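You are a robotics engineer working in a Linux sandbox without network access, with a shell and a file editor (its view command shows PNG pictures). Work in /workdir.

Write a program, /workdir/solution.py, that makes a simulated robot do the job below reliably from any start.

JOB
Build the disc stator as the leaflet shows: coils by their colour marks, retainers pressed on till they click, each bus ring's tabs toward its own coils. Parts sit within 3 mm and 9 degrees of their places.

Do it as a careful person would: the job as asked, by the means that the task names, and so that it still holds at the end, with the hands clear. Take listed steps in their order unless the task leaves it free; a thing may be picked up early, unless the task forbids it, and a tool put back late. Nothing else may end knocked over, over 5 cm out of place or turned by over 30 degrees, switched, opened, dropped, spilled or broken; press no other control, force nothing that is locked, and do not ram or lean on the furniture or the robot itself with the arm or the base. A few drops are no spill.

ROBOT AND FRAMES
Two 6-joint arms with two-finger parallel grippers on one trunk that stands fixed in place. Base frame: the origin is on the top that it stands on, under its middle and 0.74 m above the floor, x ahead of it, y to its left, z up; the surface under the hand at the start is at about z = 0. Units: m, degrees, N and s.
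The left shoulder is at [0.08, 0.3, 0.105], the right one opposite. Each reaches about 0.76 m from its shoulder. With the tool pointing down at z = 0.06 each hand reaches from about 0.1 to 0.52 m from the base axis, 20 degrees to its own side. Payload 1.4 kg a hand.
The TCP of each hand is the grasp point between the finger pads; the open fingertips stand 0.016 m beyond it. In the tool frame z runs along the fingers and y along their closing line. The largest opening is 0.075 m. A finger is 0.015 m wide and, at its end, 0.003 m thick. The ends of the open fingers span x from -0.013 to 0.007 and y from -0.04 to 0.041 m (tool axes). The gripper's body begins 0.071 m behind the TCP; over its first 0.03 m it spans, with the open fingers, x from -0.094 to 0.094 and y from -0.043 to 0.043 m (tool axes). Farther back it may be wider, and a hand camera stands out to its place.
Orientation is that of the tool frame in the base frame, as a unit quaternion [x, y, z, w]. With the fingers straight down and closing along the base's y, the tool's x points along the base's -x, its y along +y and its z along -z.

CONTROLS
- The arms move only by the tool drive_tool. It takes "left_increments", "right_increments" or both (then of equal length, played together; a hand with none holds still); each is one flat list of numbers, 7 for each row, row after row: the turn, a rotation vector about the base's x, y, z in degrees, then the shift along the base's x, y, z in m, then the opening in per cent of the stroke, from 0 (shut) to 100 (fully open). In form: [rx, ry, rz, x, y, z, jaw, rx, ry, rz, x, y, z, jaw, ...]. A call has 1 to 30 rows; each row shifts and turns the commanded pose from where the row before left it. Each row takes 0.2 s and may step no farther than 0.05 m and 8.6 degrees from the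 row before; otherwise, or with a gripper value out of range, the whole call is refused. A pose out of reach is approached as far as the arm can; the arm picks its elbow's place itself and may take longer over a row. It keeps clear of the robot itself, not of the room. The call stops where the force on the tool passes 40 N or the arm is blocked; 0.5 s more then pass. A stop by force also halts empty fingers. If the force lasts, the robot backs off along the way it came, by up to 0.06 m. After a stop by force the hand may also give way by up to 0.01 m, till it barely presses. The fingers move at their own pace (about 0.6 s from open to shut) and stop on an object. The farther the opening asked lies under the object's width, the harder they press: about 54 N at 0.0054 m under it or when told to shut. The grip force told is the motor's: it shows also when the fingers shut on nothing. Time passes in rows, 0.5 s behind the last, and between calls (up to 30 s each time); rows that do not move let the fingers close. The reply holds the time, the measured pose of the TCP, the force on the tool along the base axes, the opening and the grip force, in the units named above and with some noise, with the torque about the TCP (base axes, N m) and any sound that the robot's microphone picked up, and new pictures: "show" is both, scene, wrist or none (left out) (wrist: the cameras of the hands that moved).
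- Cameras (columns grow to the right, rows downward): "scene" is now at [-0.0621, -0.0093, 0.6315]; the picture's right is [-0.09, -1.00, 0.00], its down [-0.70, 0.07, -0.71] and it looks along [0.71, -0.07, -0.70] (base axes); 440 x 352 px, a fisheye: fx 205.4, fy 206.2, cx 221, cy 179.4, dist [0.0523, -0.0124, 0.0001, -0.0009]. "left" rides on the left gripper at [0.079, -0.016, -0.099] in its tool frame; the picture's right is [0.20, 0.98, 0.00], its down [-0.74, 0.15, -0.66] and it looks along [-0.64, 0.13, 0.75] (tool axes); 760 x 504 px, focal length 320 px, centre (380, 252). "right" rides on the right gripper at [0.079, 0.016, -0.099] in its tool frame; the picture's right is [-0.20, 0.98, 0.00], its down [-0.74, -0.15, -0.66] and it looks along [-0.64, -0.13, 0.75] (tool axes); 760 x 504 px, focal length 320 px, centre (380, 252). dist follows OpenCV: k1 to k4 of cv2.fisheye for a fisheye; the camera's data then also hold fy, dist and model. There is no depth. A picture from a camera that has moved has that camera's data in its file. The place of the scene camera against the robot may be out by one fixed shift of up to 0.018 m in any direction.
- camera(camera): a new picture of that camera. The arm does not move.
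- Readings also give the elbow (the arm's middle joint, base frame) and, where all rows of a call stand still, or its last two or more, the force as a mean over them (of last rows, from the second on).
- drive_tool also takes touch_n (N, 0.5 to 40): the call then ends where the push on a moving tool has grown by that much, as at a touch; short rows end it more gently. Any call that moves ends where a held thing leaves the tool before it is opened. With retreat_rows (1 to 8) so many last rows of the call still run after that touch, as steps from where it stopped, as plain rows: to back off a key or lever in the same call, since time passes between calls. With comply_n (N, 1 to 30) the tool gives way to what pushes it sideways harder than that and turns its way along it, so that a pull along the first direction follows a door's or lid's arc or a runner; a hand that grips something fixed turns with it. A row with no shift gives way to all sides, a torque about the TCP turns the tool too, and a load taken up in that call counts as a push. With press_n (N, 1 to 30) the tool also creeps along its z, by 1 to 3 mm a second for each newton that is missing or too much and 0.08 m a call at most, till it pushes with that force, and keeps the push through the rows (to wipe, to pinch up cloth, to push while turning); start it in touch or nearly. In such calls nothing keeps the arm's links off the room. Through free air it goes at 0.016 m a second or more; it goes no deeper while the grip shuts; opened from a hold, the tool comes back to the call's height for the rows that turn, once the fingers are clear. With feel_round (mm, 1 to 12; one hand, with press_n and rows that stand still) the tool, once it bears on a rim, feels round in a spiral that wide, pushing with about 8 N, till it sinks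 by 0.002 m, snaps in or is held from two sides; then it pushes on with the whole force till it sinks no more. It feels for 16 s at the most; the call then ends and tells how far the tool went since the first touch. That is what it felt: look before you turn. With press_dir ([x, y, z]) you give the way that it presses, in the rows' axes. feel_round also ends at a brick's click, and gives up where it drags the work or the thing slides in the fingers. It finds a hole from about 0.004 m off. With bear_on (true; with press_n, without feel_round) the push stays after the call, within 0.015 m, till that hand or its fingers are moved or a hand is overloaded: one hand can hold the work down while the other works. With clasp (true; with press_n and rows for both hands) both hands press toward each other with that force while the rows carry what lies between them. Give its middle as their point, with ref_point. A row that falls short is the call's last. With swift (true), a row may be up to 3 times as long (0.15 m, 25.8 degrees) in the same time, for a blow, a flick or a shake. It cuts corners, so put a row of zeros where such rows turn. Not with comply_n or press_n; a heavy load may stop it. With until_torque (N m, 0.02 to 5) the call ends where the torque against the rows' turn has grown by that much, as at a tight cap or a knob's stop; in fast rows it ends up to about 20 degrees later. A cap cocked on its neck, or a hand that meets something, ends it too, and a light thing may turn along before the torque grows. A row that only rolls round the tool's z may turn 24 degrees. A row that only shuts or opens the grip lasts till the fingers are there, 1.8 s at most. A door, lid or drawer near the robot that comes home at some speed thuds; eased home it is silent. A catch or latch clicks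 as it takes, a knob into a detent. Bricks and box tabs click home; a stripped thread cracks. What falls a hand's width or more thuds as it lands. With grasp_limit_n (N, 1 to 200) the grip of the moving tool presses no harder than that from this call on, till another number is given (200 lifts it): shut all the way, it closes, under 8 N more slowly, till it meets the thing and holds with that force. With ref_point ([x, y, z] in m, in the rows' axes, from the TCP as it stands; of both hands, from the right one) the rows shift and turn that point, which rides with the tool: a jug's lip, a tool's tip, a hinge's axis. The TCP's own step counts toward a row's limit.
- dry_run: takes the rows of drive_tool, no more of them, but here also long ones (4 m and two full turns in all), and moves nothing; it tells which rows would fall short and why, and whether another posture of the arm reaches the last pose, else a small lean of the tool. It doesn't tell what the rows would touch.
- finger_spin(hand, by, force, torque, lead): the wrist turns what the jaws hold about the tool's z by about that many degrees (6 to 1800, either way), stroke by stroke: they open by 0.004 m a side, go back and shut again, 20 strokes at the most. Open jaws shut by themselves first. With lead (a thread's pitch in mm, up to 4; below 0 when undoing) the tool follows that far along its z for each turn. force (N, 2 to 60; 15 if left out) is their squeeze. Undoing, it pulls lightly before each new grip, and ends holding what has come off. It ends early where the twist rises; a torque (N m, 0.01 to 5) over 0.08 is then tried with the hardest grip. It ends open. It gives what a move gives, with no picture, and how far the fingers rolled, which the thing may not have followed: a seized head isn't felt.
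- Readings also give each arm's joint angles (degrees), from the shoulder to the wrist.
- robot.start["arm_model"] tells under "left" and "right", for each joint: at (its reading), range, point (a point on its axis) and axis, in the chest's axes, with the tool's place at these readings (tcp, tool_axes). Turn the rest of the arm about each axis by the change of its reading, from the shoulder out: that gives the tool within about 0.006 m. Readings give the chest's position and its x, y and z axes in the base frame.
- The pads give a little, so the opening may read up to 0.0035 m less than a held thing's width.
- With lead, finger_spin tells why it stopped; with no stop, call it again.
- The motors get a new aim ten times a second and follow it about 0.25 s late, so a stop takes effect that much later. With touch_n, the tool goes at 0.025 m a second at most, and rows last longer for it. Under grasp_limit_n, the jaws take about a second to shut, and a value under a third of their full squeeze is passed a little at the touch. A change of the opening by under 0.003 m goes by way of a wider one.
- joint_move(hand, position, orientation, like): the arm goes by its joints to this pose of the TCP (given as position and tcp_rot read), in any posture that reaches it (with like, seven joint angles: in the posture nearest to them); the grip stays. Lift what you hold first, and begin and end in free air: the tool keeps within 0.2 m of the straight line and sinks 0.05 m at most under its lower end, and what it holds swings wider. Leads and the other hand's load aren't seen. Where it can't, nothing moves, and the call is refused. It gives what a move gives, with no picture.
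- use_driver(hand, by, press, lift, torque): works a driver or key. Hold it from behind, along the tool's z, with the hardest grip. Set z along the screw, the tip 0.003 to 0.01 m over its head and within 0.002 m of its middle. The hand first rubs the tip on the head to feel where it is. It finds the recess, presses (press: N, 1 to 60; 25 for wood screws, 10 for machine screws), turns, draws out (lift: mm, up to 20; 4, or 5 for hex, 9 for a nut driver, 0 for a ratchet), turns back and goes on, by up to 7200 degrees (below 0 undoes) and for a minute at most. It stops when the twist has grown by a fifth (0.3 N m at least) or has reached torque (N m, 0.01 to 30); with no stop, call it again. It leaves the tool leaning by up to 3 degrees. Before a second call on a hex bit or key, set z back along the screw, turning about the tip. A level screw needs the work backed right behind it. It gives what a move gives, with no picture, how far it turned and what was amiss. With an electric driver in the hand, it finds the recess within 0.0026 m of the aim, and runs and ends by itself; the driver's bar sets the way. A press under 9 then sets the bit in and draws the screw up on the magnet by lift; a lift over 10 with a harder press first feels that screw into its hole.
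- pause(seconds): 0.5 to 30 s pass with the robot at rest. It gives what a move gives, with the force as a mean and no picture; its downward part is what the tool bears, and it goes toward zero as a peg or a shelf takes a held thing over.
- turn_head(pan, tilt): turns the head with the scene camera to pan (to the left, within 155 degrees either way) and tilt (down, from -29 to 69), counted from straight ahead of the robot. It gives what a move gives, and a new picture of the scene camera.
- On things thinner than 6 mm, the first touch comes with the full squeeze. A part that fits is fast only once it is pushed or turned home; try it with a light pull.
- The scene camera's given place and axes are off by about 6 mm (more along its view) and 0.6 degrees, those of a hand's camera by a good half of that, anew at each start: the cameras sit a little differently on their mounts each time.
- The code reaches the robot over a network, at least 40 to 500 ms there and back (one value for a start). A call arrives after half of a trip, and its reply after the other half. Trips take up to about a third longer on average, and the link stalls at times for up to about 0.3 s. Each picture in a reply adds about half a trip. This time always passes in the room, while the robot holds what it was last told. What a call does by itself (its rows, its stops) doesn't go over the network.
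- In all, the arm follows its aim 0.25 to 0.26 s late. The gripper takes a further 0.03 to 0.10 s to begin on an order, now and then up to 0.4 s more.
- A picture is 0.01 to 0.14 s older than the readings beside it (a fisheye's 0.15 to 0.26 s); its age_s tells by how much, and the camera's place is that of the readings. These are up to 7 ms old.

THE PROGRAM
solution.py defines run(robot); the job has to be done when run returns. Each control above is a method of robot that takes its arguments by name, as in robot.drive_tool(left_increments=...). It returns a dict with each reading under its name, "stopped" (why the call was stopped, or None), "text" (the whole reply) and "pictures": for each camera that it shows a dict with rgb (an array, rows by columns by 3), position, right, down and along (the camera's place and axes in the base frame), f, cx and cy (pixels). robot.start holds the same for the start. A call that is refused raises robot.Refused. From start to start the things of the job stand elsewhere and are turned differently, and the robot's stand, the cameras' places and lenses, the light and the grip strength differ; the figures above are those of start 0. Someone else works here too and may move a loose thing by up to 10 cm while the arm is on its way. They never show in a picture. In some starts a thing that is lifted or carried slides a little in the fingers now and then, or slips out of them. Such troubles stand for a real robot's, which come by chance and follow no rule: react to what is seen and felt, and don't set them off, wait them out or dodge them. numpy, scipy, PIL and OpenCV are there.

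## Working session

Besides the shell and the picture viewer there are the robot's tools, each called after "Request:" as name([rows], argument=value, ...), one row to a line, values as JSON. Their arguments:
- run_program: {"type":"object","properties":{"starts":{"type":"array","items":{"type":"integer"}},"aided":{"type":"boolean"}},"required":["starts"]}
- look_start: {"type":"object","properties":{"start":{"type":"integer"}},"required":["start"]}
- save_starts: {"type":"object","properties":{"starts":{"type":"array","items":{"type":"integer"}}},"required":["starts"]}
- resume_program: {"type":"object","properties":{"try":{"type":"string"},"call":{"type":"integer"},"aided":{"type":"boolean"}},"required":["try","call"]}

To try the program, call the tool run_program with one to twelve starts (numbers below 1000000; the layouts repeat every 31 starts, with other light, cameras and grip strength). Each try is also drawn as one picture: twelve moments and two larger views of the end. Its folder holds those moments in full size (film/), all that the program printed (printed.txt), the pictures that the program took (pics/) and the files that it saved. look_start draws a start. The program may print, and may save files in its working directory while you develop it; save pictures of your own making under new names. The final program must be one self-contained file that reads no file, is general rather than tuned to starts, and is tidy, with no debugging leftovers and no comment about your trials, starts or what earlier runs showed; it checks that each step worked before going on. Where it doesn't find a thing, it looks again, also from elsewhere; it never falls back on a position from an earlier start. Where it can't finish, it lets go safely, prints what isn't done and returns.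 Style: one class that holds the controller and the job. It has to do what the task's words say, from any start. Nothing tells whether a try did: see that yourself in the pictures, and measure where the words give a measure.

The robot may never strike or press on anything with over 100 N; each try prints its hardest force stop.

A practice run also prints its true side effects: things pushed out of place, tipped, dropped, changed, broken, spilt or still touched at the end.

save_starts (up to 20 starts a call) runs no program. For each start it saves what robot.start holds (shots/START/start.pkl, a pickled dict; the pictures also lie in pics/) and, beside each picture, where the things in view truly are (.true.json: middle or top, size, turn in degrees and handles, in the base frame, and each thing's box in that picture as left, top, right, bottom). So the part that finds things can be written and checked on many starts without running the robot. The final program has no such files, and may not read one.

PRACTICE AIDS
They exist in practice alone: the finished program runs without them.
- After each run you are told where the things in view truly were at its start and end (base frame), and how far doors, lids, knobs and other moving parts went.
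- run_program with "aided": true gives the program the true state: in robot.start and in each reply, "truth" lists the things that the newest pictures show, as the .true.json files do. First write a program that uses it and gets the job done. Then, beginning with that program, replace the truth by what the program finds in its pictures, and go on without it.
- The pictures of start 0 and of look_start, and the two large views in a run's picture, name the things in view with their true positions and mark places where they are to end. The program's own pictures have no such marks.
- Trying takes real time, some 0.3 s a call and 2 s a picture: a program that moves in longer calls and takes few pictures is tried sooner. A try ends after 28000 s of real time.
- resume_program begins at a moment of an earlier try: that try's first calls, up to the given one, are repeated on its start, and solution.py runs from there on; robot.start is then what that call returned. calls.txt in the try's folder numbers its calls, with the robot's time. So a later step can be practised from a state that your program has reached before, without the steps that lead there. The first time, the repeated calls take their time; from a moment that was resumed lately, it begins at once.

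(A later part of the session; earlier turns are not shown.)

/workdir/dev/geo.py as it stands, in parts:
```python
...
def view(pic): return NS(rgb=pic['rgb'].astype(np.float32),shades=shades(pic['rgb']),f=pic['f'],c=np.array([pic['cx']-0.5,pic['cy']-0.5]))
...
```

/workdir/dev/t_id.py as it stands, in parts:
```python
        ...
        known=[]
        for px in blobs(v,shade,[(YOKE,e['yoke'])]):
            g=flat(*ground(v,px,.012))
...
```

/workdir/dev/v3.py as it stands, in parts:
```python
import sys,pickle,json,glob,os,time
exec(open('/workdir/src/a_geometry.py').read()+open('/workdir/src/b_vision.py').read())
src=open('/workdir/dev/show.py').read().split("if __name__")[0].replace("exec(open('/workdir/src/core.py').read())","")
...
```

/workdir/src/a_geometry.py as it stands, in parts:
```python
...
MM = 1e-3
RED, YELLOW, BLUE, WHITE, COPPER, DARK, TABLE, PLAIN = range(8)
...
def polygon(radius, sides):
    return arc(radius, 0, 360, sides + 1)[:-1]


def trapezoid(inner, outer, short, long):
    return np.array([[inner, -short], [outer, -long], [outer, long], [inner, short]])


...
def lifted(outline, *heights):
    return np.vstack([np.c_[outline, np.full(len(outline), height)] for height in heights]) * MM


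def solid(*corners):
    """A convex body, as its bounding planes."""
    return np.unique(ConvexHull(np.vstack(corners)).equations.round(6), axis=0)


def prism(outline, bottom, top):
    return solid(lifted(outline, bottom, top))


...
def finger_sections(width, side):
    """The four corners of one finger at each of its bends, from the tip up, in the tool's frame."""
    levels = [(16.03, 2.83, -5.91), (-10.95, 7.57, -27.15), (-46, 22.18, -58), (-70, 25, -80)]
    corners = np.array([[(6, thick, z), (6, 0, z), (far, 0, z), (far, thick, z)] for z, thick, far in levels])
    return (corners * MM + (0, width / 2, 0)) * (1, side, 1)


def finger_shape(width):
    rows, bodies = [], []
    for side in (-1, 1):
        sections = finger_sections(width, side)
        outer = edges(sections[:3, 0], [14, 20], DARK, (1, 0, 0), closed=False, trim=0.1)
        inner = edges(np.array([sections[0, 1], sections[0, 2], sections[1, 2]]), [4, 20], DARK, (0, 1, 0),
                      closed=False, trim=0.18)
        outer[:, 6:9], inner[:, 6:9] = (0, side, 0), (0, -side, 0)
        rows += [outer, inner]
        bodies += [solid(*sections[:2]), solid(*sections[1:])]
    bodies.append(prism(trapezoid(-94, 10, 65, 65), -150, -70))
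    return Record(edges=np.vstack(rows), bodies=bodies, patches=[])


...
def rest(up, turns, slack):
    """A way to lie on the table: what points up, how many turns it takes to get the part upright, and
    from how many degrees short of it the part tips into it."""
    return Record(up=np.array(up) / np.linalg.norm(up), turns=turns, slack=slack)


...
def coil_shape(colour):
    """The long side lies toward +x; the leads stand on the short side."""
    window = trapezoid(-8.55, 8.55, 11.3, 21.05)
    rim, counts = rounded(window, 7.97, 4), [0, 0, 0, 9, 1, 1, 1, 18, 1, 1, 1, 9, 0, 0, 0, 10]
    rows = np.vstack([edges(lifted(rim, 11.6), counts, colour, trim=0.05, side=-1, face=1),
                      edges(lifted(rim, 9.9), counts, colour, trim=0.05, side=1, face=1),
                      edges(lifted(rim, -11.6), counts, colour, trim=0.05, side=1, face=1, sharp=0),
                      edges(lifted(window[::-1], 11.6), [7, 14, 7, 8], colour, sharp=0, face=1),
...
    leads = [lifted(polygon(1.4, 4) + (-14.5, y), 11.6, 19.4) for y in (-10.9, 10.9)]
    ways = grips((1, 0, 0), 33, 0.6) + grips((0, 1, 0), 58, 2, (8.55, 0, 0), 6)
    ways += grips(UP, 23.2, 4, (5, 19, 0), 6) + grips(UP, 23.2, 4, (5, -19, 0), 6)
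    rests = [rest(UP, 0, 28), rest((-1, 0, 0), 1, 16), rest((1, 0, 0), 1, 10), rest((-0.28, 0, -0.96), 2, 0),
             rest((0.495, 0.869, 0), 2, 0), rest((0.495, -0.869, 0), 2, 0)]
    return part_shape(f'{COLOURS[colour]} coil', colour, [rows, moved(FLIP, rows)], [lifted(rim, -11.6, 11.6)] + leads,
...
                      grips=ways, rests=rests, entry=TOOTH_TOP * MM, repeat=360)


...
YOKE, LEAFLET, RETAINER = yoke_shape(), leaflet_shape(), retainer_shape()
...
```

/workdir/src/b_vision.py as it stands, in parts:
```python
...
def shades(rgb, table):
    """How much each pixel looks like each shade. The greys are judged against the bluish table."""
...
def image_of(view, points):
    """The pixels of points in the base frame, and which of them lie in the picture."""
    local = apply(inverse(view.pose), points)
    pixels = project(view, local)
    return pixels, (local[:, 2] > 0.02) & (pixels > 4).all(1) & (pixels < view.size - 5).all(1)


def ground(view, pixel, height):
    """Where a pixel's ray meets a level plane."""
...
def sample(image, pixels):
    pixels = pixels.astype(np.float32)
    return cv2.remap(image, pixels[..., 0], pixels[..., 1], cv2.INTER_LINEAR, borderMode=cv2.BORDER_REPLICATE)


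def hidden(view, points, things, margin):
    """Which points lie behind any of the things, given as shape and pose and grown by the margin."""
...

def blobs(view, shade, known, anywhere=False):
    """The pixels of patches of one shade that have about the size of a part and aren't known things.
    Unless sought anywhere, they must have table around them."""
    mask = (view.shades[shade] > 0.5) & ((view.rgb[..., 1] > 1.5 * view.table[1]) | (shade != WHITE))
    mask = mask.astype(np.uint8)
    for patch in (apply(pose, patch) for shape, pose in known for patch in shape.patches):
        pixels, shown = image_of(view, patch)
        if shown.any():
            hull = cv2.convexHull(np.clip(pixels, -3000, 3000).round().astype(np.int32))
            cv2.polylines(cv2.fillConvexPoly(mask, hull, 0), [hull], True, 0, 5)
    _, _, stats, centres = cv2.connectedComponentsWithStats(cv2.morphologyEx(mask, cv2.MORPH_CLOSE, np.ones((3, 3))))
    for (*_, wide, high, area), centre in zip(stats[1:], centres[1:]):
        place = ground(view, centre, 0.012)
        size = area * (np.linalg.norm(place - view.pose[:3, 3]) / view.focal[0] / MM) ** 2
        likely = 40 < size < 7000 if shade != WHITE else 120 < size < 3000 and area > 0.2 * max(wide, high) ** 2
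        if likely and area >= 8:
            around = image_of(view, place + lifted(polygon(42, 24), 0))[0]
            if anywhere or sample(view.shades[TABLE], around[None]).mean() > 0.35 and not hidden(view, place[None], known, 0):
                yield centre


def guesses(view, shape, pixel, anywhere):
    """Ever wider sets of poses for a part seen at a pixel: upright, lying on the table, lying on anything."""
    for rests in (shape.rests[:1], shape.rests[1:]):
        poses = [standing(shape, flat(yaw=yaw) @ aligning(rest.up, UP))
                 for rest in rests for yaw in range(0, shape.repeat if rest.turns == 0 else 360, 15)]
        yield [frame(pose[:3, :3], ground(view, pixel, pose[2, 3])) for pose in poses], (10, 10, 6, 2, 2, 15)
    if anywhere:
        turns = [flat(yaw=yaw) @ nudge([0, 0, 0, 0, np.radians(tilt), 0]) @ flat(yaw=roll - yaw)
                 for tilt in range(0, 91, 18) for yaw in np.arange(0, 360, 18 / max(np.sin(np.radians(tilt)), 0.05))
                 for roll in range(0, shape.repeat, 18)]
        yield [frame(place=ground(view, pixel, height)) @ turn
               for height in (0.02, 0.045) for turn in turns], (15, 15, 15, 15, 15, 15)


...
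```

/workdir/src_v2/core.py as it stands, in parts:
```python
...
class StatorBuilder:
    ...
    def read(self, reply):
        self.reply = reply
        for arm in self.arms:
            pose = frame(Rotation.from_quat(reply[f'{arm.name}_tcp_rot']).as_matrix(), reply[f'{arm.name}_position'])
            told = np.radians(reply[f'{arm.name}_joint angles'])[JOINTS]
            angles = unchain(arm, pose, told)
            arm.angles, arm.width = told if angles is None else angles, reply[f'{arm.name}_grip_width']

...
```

View /workdir/view/a.png

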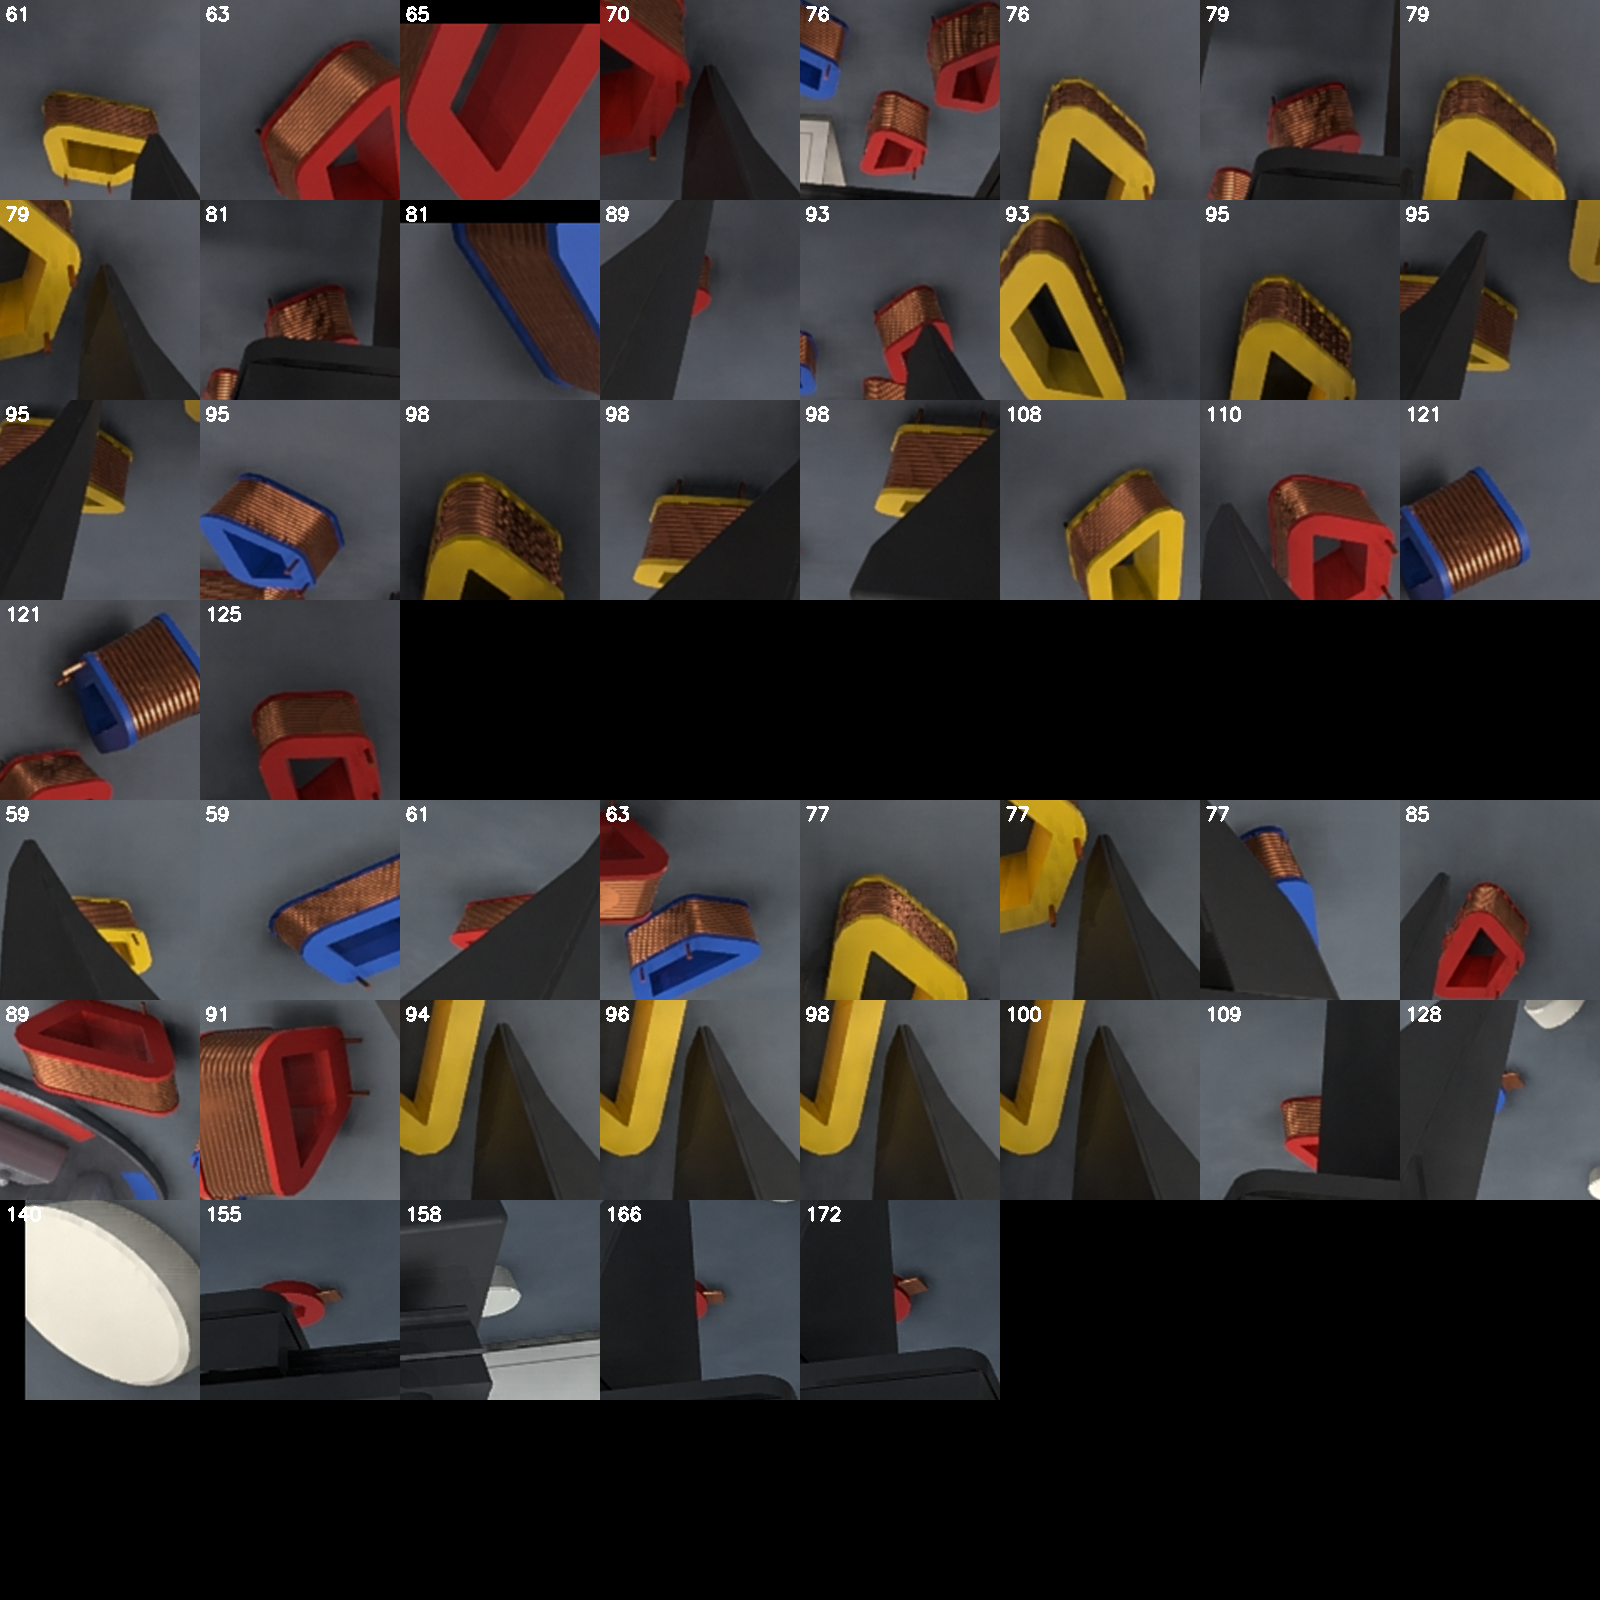

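```bash
cd /workdir; python3 - <<'E'
s=open('src/a_geometry.py').read()
s=s.replace('''    rows, bodies = [], []
    for side in (-1, 1):
        sections = finger_sections(width, side)
        outer''','''    rows, pieces = [], []
    for side in (-1, 1):
        sections = finger_sections(width, side)
        outer''')
s=s.replace('''        bodies += [solid(*sections[:2]), solid(*sections[1:])]
    bodies.append(prism(trapezoid(-94, 10, 65, 65), -150, -70))
    return Record(edges=np.vstack(rows), bodies=bodies, patches=[])''','''        pieces += [np.vstack(sections[:2]), np.vstack(sections[1:])]
    bodies = [solid(piece) for piece in pieces] + [prism(trapezoid(-94, 10, 65, 65), -150, -70)]
    return Record(edges=np.vstack(rows), bodies=bodies, patches=pieces)''')
s=s.replace("rest((-0.28, 0, -0.96), 2, 0)","rest((-0.235, 0, -0.972), 2, 0)")
open('src/a_geometry.py','w').write(s)
s=open('src/b_vision.py').read()
a=s.index('def blobs('); b=s.index('def guesses(')
s=s[:a]+'''def blobs(view, shade, known, anywhere=False):
    """The pixels of patches of one shade that have about the size of a part and aren't known things, the
    largest first. Unless sought anywhere, they must have table around them."""
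    mask = (view.shades[shade] > 0.5).astype(np.uint8)
    for patch in (apply(pose, patch) for shape, pose in known for patch in shape.patches):
        pixels, shown = image_of(view, patch)
        if shown.any():
            hull = cv2.convexHull(np.clip(pixels, -3000, 3000).round().astype(np.int32))
            cv2.polylines(cv2.fillConvexPoly(mask, hull, 0), [hull], True, 0, 5)
    if shade == WHITE:
        whole = mask = mask & (view.rgb[..., 1] > 1.5 * view.table[1])
    else:
        mask = cv2.morphologyEx(mask, cv2.MORPH_OPEN, np.ones((2, 2)))
        whole = mask | cv2.dilate(mask, np.ones((view.size[0] // 12,) * 2)) & (view.shades[COPPER] > 0.5)
    count, labels, stats, centres = cv2.connectedComponentsWithStats(cv2.morphologyEx(whole, cv2.MORPH_CLOSE, np.ones((3, 3))))
    areas = np.bincount(labels[mask > 0], minlength=count)
    for label in sorted(range(1, count), key=lambda label: -areas[label]):
        place, area = ground(view, centres[label], 0.012), areas[label]
        size = area * (np.linalg.norm(place - view.pose[:3, 3]) / view.focal[0] / MM) ** 2
        likely = 80 < size < 7000 if shade != WHITE else 120 < size < 3000 and area > 0.2 * stats[label, 2:4].max() ** 2
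        if likely and area >= 6 and not hidden(view, place[None], [thing for thing in known if thing[0] is LEAFLET], 0):
            around = image_of(view, place + lifted(polygon(42, 24), 0))[0]
            if anywhere or sample(view.shades[TABLE], around[None]).mean() > 0.3:
                yield centres[label]


'''+s[b:]
open('src/b_vision.py','w').write(s)
s=open('dev/t_id.py').read()
s=s.replace("blobs(v,shade,[(YOKE,e['yoke'])])","blobs(v,shade,F)")
open('dev/t_id.py','w').write(s)
E
python3 dev/t_id.py 016_start7 > /tmp/7.txt & python3 dev/t_id.py 016_start3 > /tmp/3.txt; wait;  grep -E "^12[135]|^0" /tmp/7.txt | cut -c1-430;  cut -c1-200 /tmp/3.txt | head -30; python3 dev/mont.py view/a.png 1 0.8 0 view/b7.png view/b3.png
```

```text
121 red coil[444.6 459.7  21.1  86.3 166.8] 0.89 s1.0/-0.7 ?2 [385.1 470.6]
123 red coil[445.8 460.1  19.4  86.4 167.5] 0.91 s1.0/0.3 yellow coil[278.6 390.4  19.6  76.9 167.4] 0.97 s0.8/-0.3 blue coil[388.  462.5  21.8  53.4  89.7] 0.81 s1.0/0.0
0.1665832865528944 164
65 red coil[363.4 462.6  18.8 123.  166.9] 0.96 s0.3/-0.5
67 red coil[366.2 461.7  19.1 123.  167.5] 0.97 s1.0/0.1
71 red coil[363.9 462.   18.6 122.3 166.9] 0.82 s0.4/-0.0 blue coil[482.3 190.9   8.4  91.8   1. ] 0.74 s1.0/0.0
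82 red coil[362.6 462.   18.8 122.3 166.6] 0.81 s0.0/-0.3 ?2 [481.9 205.4]
84 red coil[364.6 461.6  18.7 123.1 167.2] 0.78 s1.0/0.4 ?2 [215.8 479.1]
88 red coil[363.  463.3  17.9 122.3 167.1] 0.88 s0.5/-0.6
91 red coil[362.9 462.7  17.6 122.3 167.2] 0.82 s0.0/-0.4
107 red coil[363.4 466.1  15.3 122.  168.1] 0.87 s0.0/0.1 yellow coil[298.3 464.   19.7 -33.7  89. ] 0.97 s1.0/0.0
110 ?0 [393.  495.3] yellow coil[298.7 463.4  19.3 -22.3  88.9] 0.95 s0.5/0.0
118 ?0 [354.1 454.6] yellow coil[298.4 463.7  20.7 -14.8  88.8] 0.97 s1.0/0.0
120 ?1 [302.  470.6]
122 red coil[365.4 466.7  13.8 122.3 168.6] 0.82 s0.0/0.5 yellow coil[298.5 466.1  18.9 -53.4  89.6] 0.97 s1.0/0.0
124 red coil[502.8 225.8  13.9  64.5   0.3] 0.79 s1.0/-0.1
140 blue bus ring[ 185.8 -233.3    7.5  158.8    1. ] 0.79 s0.0/0.0
156 ?3 [ 382.6 -166.6]
174 ?3 [ 354.7 -157.8]
184 retainer[298.3 -66.2   1.2  -3.9 179.6] 0.98 s1.0/0.0 retainer[344.8 -71.4   2.3   0.    0.2] 0.78 s0.0/-1.0
186 retainer[300.4 -69.4   3.4  -0.  179.4] 0.99 s1.0/0.0
188 retainer[343.  -75.9   0.5  -6.8   0.6] 0.79 s0.0/-1.0 retainer[296.  -71.6   1.1   6.1 179.5] 0.71 s1.0/0.0
191 retainer[341.5 -82.3   3.9  12.9   0.7] 0.76 s0.0/-1.0 retainer[392.5 -63.6   2.7   0.4   1.3] 0.80 s0.0/0.0
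193 retainer[341.  -81.4   3.7  11.2   0.6] 0.74 s0.0/-1.0 retainer[390.8 -67.7   4.7   0.8   1. ] 0.75 s0.0/0.0
203 retainer[342.3 -82.8   6.2  -1.6   0.2] 0.77 s0.0/0.0
0.1691620153539321 170
```

View /workdir/view/a.png

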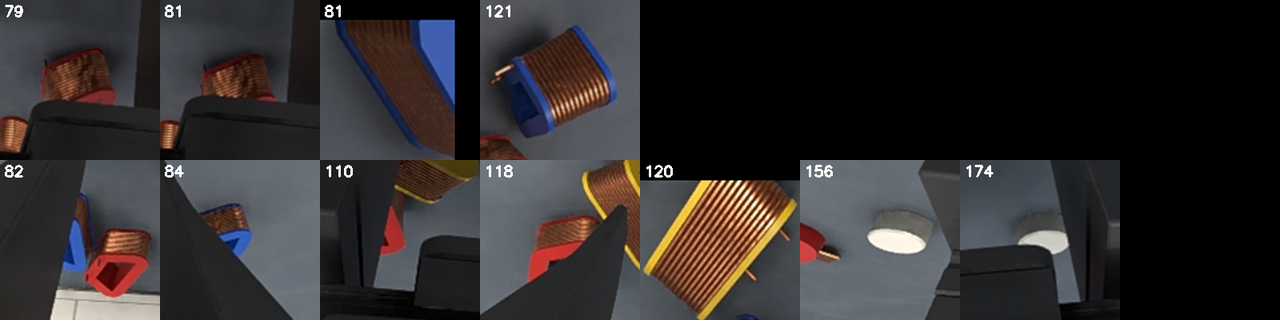

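```bash
cd /workdir/src; ls -la . ../src_v2 ../dev ../runs | head -120; cat build.sh; cat a_geometry.py
```

```text
.:
total 156
drwxr-xr-x  2 agent agent  4096 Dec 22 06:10 .
drwxr-xr-x 11 agent agent  4096 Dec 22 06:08 ..
-rw-r--r--  1 agent agent 15276 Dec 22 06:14 a_geometry.py
-rw-r--r--  1 agent agent 14365 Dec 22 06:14 b_vision.py
-rwxr-xr-x  1 agent agent   260 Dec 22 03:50 build.sh
-rw-r--r--  1 agent agent  4759 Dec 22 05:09 c_arm.py
-rw-r--r--  1 agent agent 56887 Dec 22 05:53 core.py
-rw-r--r--  1 agent agent 30549 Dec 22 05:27 d_job.py
-rw-r--r--  1 agent agent  4771 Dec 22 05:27 debug.py
-rw-r--r--  1 agent agent   197 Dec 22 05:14 exp_a.py
-rw-r--r--  1 agent agent  1644 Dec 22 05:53 exp_b.py

../dev:
total 344
drwxr-xr-x  2 agent agent   4096 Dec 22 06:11 .
drwxr-xr-x 11 agent agent   4096 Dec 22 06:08 ..
-rw-r--r--  1 agent agent    457 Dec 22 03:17 X0.pkl
-rw-r--r--  1 agent agent   3923 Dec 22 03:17 ba.py
-rw-r--r--  1 agent agent   1079 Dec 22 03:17 ba2.py
-rw-r--r--  1 agent agent   1678 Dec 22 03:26 ba3.py
-rw-r--r--  1 agent agent   3817 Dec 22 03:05 base.py
-rw-r--r--  1 agent agent    897 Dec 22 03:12 fing.py
-rw-r--r--  1 agent agent   1529 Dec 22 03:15 fing2.py
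-rw-r--r--  1 agent agent    760 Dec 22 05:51 full.py
-rw-r--r--  1 agent agent   9527 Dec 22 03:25 geo.py
-rw-r--r--  1 agent agent 205800 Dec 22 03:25 kin.pkl
-rw-r--r--  1 agent agent   1754 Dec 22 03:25 kin.py
-rw-r--r--  1 agent agent   1028 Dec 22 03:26 kin2.py
-rw-r--r--  1 agent agent    972 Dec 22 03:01 lay.py
-rw-r--r--  1 agent agent    246 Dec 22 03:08 leaf.py
-rw-r--r--  1 agent agent    627 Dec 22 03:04 mont.py
-rw-r--r--  1 agent agent    907 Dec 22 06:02 near.py
-rw-r--r--  1 agent agent   1664 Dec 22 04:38 plan.txt
-rw-r--r--  1 agent agent    763 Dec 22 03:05 reach.py
-rw-r--r--  1 agent agent   2038 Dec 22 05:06 show.py
-rw-r--r--  1 agent agent   1330 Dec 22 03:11 sweep.py
-rw-r--r--  1 agent agent    553 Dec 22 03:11 sweep2.py
-rw-r--r--  1 agent agent    668 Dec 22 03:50 t_cam.py
-rw-r--r--  1 agent agent   1085 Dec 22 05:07 t_col.py
-rw-r--r--  1 agent agent   1258 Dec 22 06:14 t_id.py
-rw-r--r--  1 agent agent   2452 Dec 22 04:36 t_plan.py
-rw-r--r--  1 agent agent   1137 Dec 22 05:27 t_ret.py
-rw-r--r--  1 agent agent    847 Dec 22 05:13 t_scene.py
-rw-r--r--  1 agent agent   2033 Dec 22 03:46 t_vis.py
-rw-r--r--  1 agent agent    994 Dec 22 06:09 v3.py
-rw-r--r--  1 agent agent   1742 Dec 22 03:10 vis0.py
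-rw-r--r--  1 agent agent   3466 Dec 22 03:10 yk.pkl
-rw-r--r--  1 agent agent   3917 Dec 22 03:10 yk.py

../runs:
total 128
drwxr-xr-x 32 agent agent 4096 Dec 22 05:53 .
drwxr-xr-x 11 agent agent 4096 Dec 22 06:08 ..
drwxr-xr-x  3 agent agent 4096 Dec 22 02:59 002_start1
drwxr-xr-x  4 agent agent 4096 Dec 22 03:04 004_start0
drwxr-xr-x  4 agent agent 4096 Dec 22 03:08 005_start0
drwxr-xr-x  4 agent agent 4096 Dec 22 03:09 006_start0
drwxr-xr-x  4 agent agent 4096 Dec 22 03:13 007_start0
drwxr-xr-x  4 agent agent 4096 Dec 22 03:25 008_start1
drwxr-xr-x  4 agent agent 4096 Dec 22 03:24 008_start5
drwxr-xr-x  4 agent agent 4096 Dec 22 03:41 009_start1
drwxr-xr-x  4 agent agent 4096 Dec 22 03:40 009_start5
drwxr-xr-x  4 agent agent 4096 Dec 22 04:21 010_start0
drwxr-xr-x  4 agent agent 4096 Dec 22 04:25 011_start0
drwxr-xr-x  4 agent agent 4096 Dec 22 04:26 011_start3
drwxr-xr-x  4 agent agent 4096 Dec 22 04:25 011_start7
drwxr-xr-x  4 agent agent 4096 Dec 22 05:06 012_start0
drwxr-xr-x  4 agent agent 4096 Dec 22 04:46 012_start6
drwxr-xr-x  4 agent agent 4096 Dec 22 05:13 013_start21
drwxr-xr-x  4 agent agent 4096 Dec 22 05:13 013_start6
drwxr-xr-x  4 agent agent 4096 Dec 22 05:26 014_start21
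drwxr-xr-x  4 agent agent 4096 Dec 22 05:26 014_start6
drwxr-xr-x  4 agent agent 4096 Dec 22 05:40 015_start1
drwxr-xr-x  4 agent agent 4096 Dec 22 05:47 015_start12
drwxr-xr-x  4 agent agent 4096 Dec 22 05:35 015_start13
drwxr-xr-x  4 agent agent 4096 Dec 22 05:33 015_start14
drwxr-xr-x  4 agent agent 4096 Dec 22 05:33 015_start2
drwxr-xr-x  4 agent agent 4096 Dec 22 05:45 015_start4
drwxr-xr-x  4 agent agent 4096 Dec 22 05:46 015_start8
drwxr-xr-x  4 agent agent 4096 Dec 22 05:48 015_start9
drwxr-xr-x  4 agent agent 4096 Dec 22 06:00 016_start0
drwxr-xr-x  4 agent agent 4096 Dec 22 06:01 016_start3
drwxr-xr-x  4 agent agent 4096 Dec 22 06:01 016_start7

../src_v2:
total 148
drwxr-xr-x  2 agent agent  4096 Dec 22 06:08 .
drwxr-xr-x 11 agent agent  4096 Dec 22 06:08 ..
-rw-r--r--  1 agent agent 10957 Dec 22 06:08 a_geometry.py
-rw-r--r--  1 agent agent 10622 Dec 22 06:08 b_vision.py
-rwxr-xr-x  1 agent agent   260 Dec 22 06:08 build.sh
-rw-r--r--  1 agent agent  4759 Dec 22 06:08 c_arm.py
-rw-r--r--  1 agent agent 56887 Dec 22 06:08 core.py
-rw-r--r--  1 agent agent 30549 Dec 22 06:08 d_job.py
-rw-r--r--  1 agent agent  4771 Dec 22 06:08 debug.py
-rw-r--r--  1 agent agent   197 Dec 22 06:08 exp_a.py
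-rw-r--r--  1 agent agent  1644 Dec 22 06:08 exp_b.py
#!/bin/bash
cd /workdir/src
cat a_geometry.py b_vision.py c_arm.py d_job.py > core.py
if [ "$1" = final ]; then cp core.py ../solution.py; else cat core.py debug.py $1 > ../solution.py; fi
python3 -c "import ast;ast.parse(open('/workdir/solution.py').read())"
"""Builds the disc stator in the leaflet's order: six coils, six retainers, three bus rings.

Everything is located by fitting the edges of its shape to a hand-camera picture. The cameras are
calibrated on the fingers and the arms on the yoke, and each part is lined up with its seat in a
picture that shows both. Poses are 4x4 matrices in metres; shapes are drawn in millimetres.
"""
from contextlib import suppress
from functools import cache
from itertools import product
from types import SimpleNamespace as Record

import cv2
import numpy as np
from scipy.optimize import least_squares
from scipy.spatial import ConvexHull
from scipy.spatial.transform import Rotation

MM = 1e-3
RED, YELLOW, BLUE, WHITE, COPPER, DARK, TABLE, PLAIN = range(8)
COLOURS = ('red', 'yellow', 'blue')
UP = np.array([0., 0, 1])


# ---------------------------------------------------------------- poses

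def frame(turn=None, place=(0, 0, 0)):
    pose = np.eye(4)
    if turn is not None:
        pose[:3, :3] = turn
    pose[:3, 3] = place
    return pose


def inverse(pose):
    return frame(pose[:3, :3].T, -pose[:3, :3].T @ pose[:3, 3])


def apply(pose, points):
    return points @ pose[:3, :3].T + pose[:3, 3]


def spin(vector):
    return cv2.Rodrigues(np.array(vector, float))[0]


def nudge(step):
    """The pose of a shift and a rotation vector."""
    return frame(spin(step[3:]), step[:3])


def offset(first, second):
    """The shift and rotation vector that lead from one pose to another, in the first one's axes."""
    change = inverse(first) @ second
    return np.r_[change[:3, 3], Rotation.from_matrix(change[:3, :3]).as_rotvec()]


def flat(x=0, y=0, z=0, yaw=0):
    return frame(spin([0, 0, np.radians(yaw)]), (x, y, z))


def aligning(start, end):
    """The least turn that takes one unit vector to another."""
    axis = np.cross(start, end) + (1e-9, 0, 0)
    return frame(spin(axis / np.linalg.norm(axis) * np.arccos(np.clip(np.dot(start, end), -1, 1))))


def raised(pose, height):
    return flat(z=height) @ pose


def bearing(vector):
    return np.degrees(np.arctan2(vector[1], vector[0]))


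def levelled(pose):
    return flat(*pose[:2, 3], yaw=bearing(pose[:2, 0]))


def apart(first, second):
    return np.linalg.norm(first[:2, 3] - second[:2, 3])


def pointing(heading, pitch=0, lean=0):
    """A tool with its fingers down, its camera looking along the heading."""
    turn = Rotation.from_euler('ZYX', [heading, -pitch, lean], degrees=True).as_matrix()
    return frame(turn @ np.diag([-1, 1, -1]))


def grid(step, *spans):
    """Shifts along x, y and z, up to the given spans either way."""
    axes = [np.arange(-(span // step), span // step + 1) * step for span in spans]
    return np.stack(np.meshgrid(*axes), -1).reshape(-1, 3)


# ---------------------------------------------------------------- shapes

def arc(radius, start, end, count):
    angles = np.radians(np.linspace(start, end, count))
    return np.c_[np.cos(angles), np.sin(angles)] * radius


def polygon(radius, sides):
    return arc(radius, 0, 360, sides + 1)[:-1]


def trapezoid(inner, outer, short, long):
    return np.array([[inner, -short], [outer, -long], [outer, long], [inner, short]])


def rounded(corners, width, count):
    """The outline that keeps the given distance from a convex polygon."""
    sides = np.roll(corners, -1, axis=0) - corners
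    outward = [bearing(side) - 90 for side in sides]
    return np.vstack([corner + arc(width, start, start + (end - start) % 360, count)
                      for corner, start, end in zip(corners, np.roll(outward, 1), outward)])


def lifted(outline, *heights):
    return np.vstack([np.c_[outline, np.full(len(outline), height)] for height in heights]) * MM


def solid(*corners):
    """A convex body, as its bounding planes."""
    return np.unique(ConvexHull(np.vstack(corners)).equations.round(6), axis=0)


def prism(outline, bottom, top):
    return solid(lifted(outline, bottom, top))


def edges(corners, counts, shade, plane=UP, closed=True, sharp=1, trim=0.12, side=0, face=0):
    """Samples of an outline. Each row holds a point, the directions along and out of the outline, two
    directions that must face the camera for it to show, the shade inside, and how far that shade ends
    there. Side is 1 for the near and -1 for the far side; face is 1 or -1 for above or below the plane."""
    ends = np.roll(corners, -1, axis=0)[:len(corners) - (not closed)]
    rows = []
    for start, end, count in zip(corners, ends, np.broadcast_to(counts, len(ends))):
        along = (end - start) / np.linalg.norm(end - start)
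        out = np.cross(along, plane) / np.linalg.norm(np.cross(along, plane))
        ways = np.r_[along, out - side * face * (sharp > 0) * UP, side * out, face * UP]
        for share in np.linspace(trim, 1 - trim, count) if count > 1 else [0.5] * count:
            rows.append(np.r_[start + share * (end - start), ways, shade, sharp])
    return np.array(rows)


def flanks(outline, heights, shade, sharp=1):
    """Samples of the lines along which an upright wall turns out of sight."""
    normals = (np.roll(outline, -1, axis=0) - outline)[:, ::-1] * (1, -1)
    normals = lifted(normals / np.linalg.norm(normals, axis=1, keepdims=True), 0) / MM
    return np.array([np.r_[corner * MM, height * MM, UP, (before + after) / 2, sign * before, -sign * after, shade, sharp]
                     for corner, before, after in zip(outline, np.roll(normals, 1, axis=0), normals)
                     for height, sign in product(heights, (1, -1))])


def moved(pose, rows):
    ways = rows[:, 3:15].reshape(-1, 4, 3) @ pose[:3, :3].T
    return np.c_[apply(pose, rows[:, :3]), ways.reshape(-1, 12), rows[:, 15:]]


def joined(things):
    """One shape made of several, given as shapes and poses."""
    return Record(edges=np.vstack([moved(pose, shape.edges) for shape, pose in things]),
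                  bodies=[planes @ inverse(pose) for shape, pose in things for planes in shape.bodies],
                  patches=[apply(pose, patch) for shape, pose in things for patch in shape.patches])


PIN_RADIUS, DISC_TOP, TOOTH_TOP, PIN_TOP, HUB_TOP, POST_TOP = 51.15, 10, 34.27, 41, 37, 67.2
COIL_SEAT = 12.1
FLIP = frame(np.diag([1., -1, -1]))


def yoke_shape():
    """Tooth k lies at 60 k degrees, beside a mark of colour k modulo 3."""
    mark = lifted(np.vstack([arc(87.3, -17.97, 17.97, 17), arc(73.36, 17.97, -17.97, 15)]), DISC_TOP)
    top, foot = lifted(trapezoid(44.25, 58.12, 10.2, 18.83), TOOTH_TOP), trapezoid(42.7, 59.5, 11.2, 20.5)
    tip = lifted(polygon(8.77, 6), POST_TOP)
    core = Record(edges=edges(tip, 4, PLAIN, sharp=0, trim=0.2), patches=[],
                  bodies=[prism(polygon(90, 24), 0, DISC_TOP - 1), prism(polygon(15.3, 12), DISC_TOP, HUB_TOP),
                          solid(lifted(polygon(11.6, 6), HUB_TOP, 60), tip)])
    tooth = [solid(lifted(foot, DISC_TOP, 29), top), prism(polygon(3.3, 8) + (PIN_RADIUS, 0), TOOTH_TOP, PIN_TOP)]
    sectors = [Record(edges=np.vstack([edges(mark, [1] * 16 + [6] + [1] * 14 + [6], k % 3, trim=0.18),
                                       edges(top, [5, 10, 5, 6], PLAIN, sharp=0)]), bodies=tooth, patches=[mark])
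               for k in range(6)]
    return joined([(core, flat())] + [(sector, flat(yaw=60 * k)) for k, sector in enumerate(sectors)])


def leaflet_shape():
    """The board that leans back from its foot along the y axis."""
    face = np.array([[55, 210, 80], [0, 210, 0], [0, -210, 0], [55, -210, 80]]) * MM
    back = lifted(trapezoid(0, 193, 210, 210), 0), lifted(trapezoid(180, 193, 210, 210), 265)
    rows = edges(face, [6, 30, 6], WHITE, plane=(-80, 0, 55), closed=False, trim=0.04)
    return Record(edges=rows, bodies=[solid(*back)], patches=[])


def finger_sections(width, side):
    """The four corners of one finger at each of its bends, from the tip up, in the tool's frame."""
    levels = [(16.03, 2.83, -5.91), (-10.95, 7.57, -27.15), (-46, 22.18, -58), (-70, 25, -80)]
    corners = np.array([[(6, thick, z), (6, 0, z), (far, 0, z), (far, thick, z)] for z, thick, far in levels])
    return (corners * MM + (0, width / 2, 0)) * (1, side, 1)


def finger_shape(width):
    rows, pieces = [], []
    for side in (-1, 1):
        sections = finger_sections(width, side)
        outer = edges(sections[:3, 0], [14, 20], DARK, (1, 0, 0), closed=False, trim=0.1)
        inner = edges(np.array([sections[0, 1], sections[0, 2], sections[1, 2]]), [4, 20], DARK, (0, 1, 0),
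                      closed=False, trim=0.18)
        outer[:, 6:9], inner[:, 6:9] = (0, side, 0), (0, -side, 0)
        rows += [outer, inner]
        pieces += [np.vstack(sections[:2]), np.vstack(sections[1:])]
    bodies = [solid(piece) for piece in pieces] + [prism(trapezoid(-94, 10, 65, 65), -150, -70)]
    return Record(edges=np.vstack(rows), bodies=bodies, patches=pieces)


@cache
def finger_points(width):
    """Points over the fingers, for checks of clearance."""
    points = []
    for sections in (finger_sections(width, side) for side in (-1, 1)):
        for low, high, count in zip(sections, sections[1:], (8, 5, 3)):
            slices = np.linspace(low, high, count)
            points += [np.linspace(slices[:, a], slices[:, b], 6).reshape(-1, 3) for a, b in ((0, 3), (1, 2))]
    return np.vstack(points)


HAND_POINTS = np.array(list(product((-94, -45, 10), (-65, -30, 0, 30, 65), (-71, -160)))
                       + [(x, y, z) for x, z in ((62, -115), (96, -85), (112, -103)) for y in (-42, 0, 42)]) * MM


def grips(axis, width, depth, centre=(0, 0, 0), cost=0):
    """The two ways to close on a part along an axis, with the fingertips so deep under the centre."""
    return [Record(axis=sign * np.array(axis, float), width=width * MM, depth=depth * MM, centre=np.array(centre) * MM,
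                   cost=cost) for sign in (1, -1)]


def rest(up, turns, slack):
    """A way to lie on the table: what points up, how many turns it takes to get the part upright, and
    from how many degrees short of it the part tips into it."""
    return Record(up=np.array(up) / np.linalg.norm(up), turns=turns, slack=slack)


def part_shape(name, shade, rows, pieces, signs, **facts):
    """A part, drawn about its middle. The first piece is its bulk; the signs are small features that
    tell its top from its bottom, each as a point, a radius and a contrast."""
    corners, bodies = np.vstack(pieces), [solid(piece) for piece in pieces]
    signs = np.array([np.r_[np.multiply(point, MM), UP, radius * MM, [0] * 9, contrast] for point, radius, contrast in signs])
    return Record(name=name, shade=shade, edges=np.vstack(rows), bodies=bodies, corners=corners, patches=[corners],
                  signs=Record(edges=signs.reshape(-1, 17), bodies=bodies[:1]), half=-corners[:, 2].min(),
                  radius=np.linalg.norm(corners, axis=1).max(), **facts)


def coil_shape(colour):
    """The long side lies toward +x; the leads stand on the short side."""
    window = trapezoid(-8.55, 8.55, 11.3, 21.05)
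    rim, counts = rounded(window, 7.97, 4), [0, 0, 0, 9, 1, 1, 1, 18, 1, 1, 1, 9, 0, 0, 0, 10]
    rows = np.vstack([edges(lifted(rim, 11.6), counts, colour, trim=0.05, side=-1, face=1),
                      edges(lifted(rim, 9.9), counts, colour, trim=0.05, side=1, face=1),
                      edges(lifted(rim, -11.6), counts, colour, trim=0.05, side=1, face=1, sharp=0),
                      edges(lifted(window[::-1], 11.6), [7, 14, 7, 8], colour, sharp=0, face=1),
                      flanks(rounded(window, 6.95, 7), (1, 3, 5, 7), COPPER)])
    leads = [lifted(polygon(1.4, 4) + (-14.5, y), 11.6, 19.4) for y in (-10.9, 10.9)]
    ways = grips((1, 0, 0), 33, 0.6) + grips((0, 1, 0), 58, 2, (8.55, 0, 0), 6)
    ways += grips(UP, 23.2, 4, (5, 19, 0), 6) + grips(UP, 23.2, 4, (5, -19, 0), 6)
    rests = [rest(UP, 0, 28), rest((-1, 0, 0), 1, 16), rest((1, 0, 0), 1, 10), rest((-0.235, 0, -0.972), 2, 0),
             rest((0.495, 0.869, 0), 2, 0), rest((0.495, -0.869, 0), 2, 0)]
    return part_shape(f'{COLOURS[colour]} coil', colour, [rows, moved(FLIP, rows)], [lifted(rim, -11.6, 11.6)] + leads,
                      [((-14.5, y, z), 2.2, 0.15) for y, z in product((-10.9, 10.9), (14, 15.5, 17))],
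                      grips=ways, rests=rests, entry=TOOTH_TOP * MM, repeat=360)


def retainer_shape():
    """The hole for the pin is in its underside."""
    rim = polygon(13.82, 72)
    rows = np.vstack([edges(lifted(rim, 5.82), 1, WHITE, sharp=0.65, side=-1, face=1),
                      edges(lifted(rim, -5.82), 1, WHITE, sharp=0.65, side=1, face=1),
                      edges(lifted(polygon(13.9, 48), 5.2), 1, WHITE, sharp=0, side=1, face=1),
                      flanks(polygon(14, 24), (1, 2.5, 4), WHITE, 0.65)])
    around = lifted(polygon(1, 12), 0) / MM
    rests = [rest(UP, 0, 30)] + [rest(up, 1, 4) for up in around] + [rest(-UP, 2, 0)]
    return part_shape('retainer', WHITE, [rows, moved(FLIP, rows)], [lifted(polygon(13.9, 24), -5.9, 5.9)],
                      [((0, 0, -6), 6, 0.5)], grips=[way for axis in around[:6] for way in grips(axis, 28, 1.9)],
                      rests=rests, entry=PIN_TOP * MM, repeat=15)


def ring_shape(colour):
    """The tabs lie along x, at two corners of the hexagonal hole. Both faces are alike."""
    rim, tab = polygon(22, 60), trapezoid(23, 32.9, 5.92, 5.92)
    rows = np.vstack([edges(lifted(rim, 3.95), 1, colour, side=-1, face=1),
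                      edges(lifted(rim, 3.95), 1, colour, side=1, face=1, sharp=0),
                      edges(lifted(rim, -3.95), 1, colour, side=1, face=1),
                      edges(lifted(polygon(11.87, 6)[::-1], 3.95), 6, colour, sharp=0, trim=0.15, face=1)]
                     + [edges(lifted(end * tab, 0.22), 5, COPPER, closed=False, trim=0.2, face=1) for end in (1, -1)])
    ways = [way for x, y in arc(1, 60, 120, 3) for way in grips((x, y, 0), 44, 2.45, cost=6 * abs(x))]
    return part_shape(f'{COLOURS[colour]} bus ring', colour, [rows, moved(FLIP, rows)],
                      [lifted(polygon(22, 24), -3.95, 3.95), lifted(np.vstack([tab, -tab]), -0.5, 0.5)], [],
                      grips=ways, rests=[rest(UP, 0, 30)], entry=POST_TOP * MM, repeat=180)


def standing(shape, pose):
    """The pose moved straight up or down till the part touches the table."""
    return raised(pose, -apply(pose, shape.corners)[:, 2].min())


def rest_of(shape, pose):
    """The way of lying on the table that a pose is close to, or None."""
    return next((rest for rest in shape.rests if pose[2, :3] @ rest.up > np.cos(np.radians(9))), None)


def settled(shape, pose):
    """The pose put exactly on the table, if it is close to lying on it."""
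    rest = rest_of(shape, pose)
    exact = standing(shape, pose @ aligning(rest.up, pose[2, :3])) if rest else pose
    return exact if abs(exact[2, 3] - pose[2, 3]) < 9 * MM else pose


YOKE, LEAFLET, RETAINER = yoke_shape(), leaflet_shape(), retainer_shape()
COILS, RINGS = [coil_shape(colour) for colour in range(3)], [ring_shape(colour) for colour in range(3)]
LUMP = part_shape('unknown thing', None, [edges(lifted(polygon(24, 12), 16), 1, PLAIN)],
                  [lifted(polygon(24, 12), -16, 16)], [], rests=[])
COLUMN = Record(bodies=[prism(polygon(48, 12), 0, 450)], patches=[])
```

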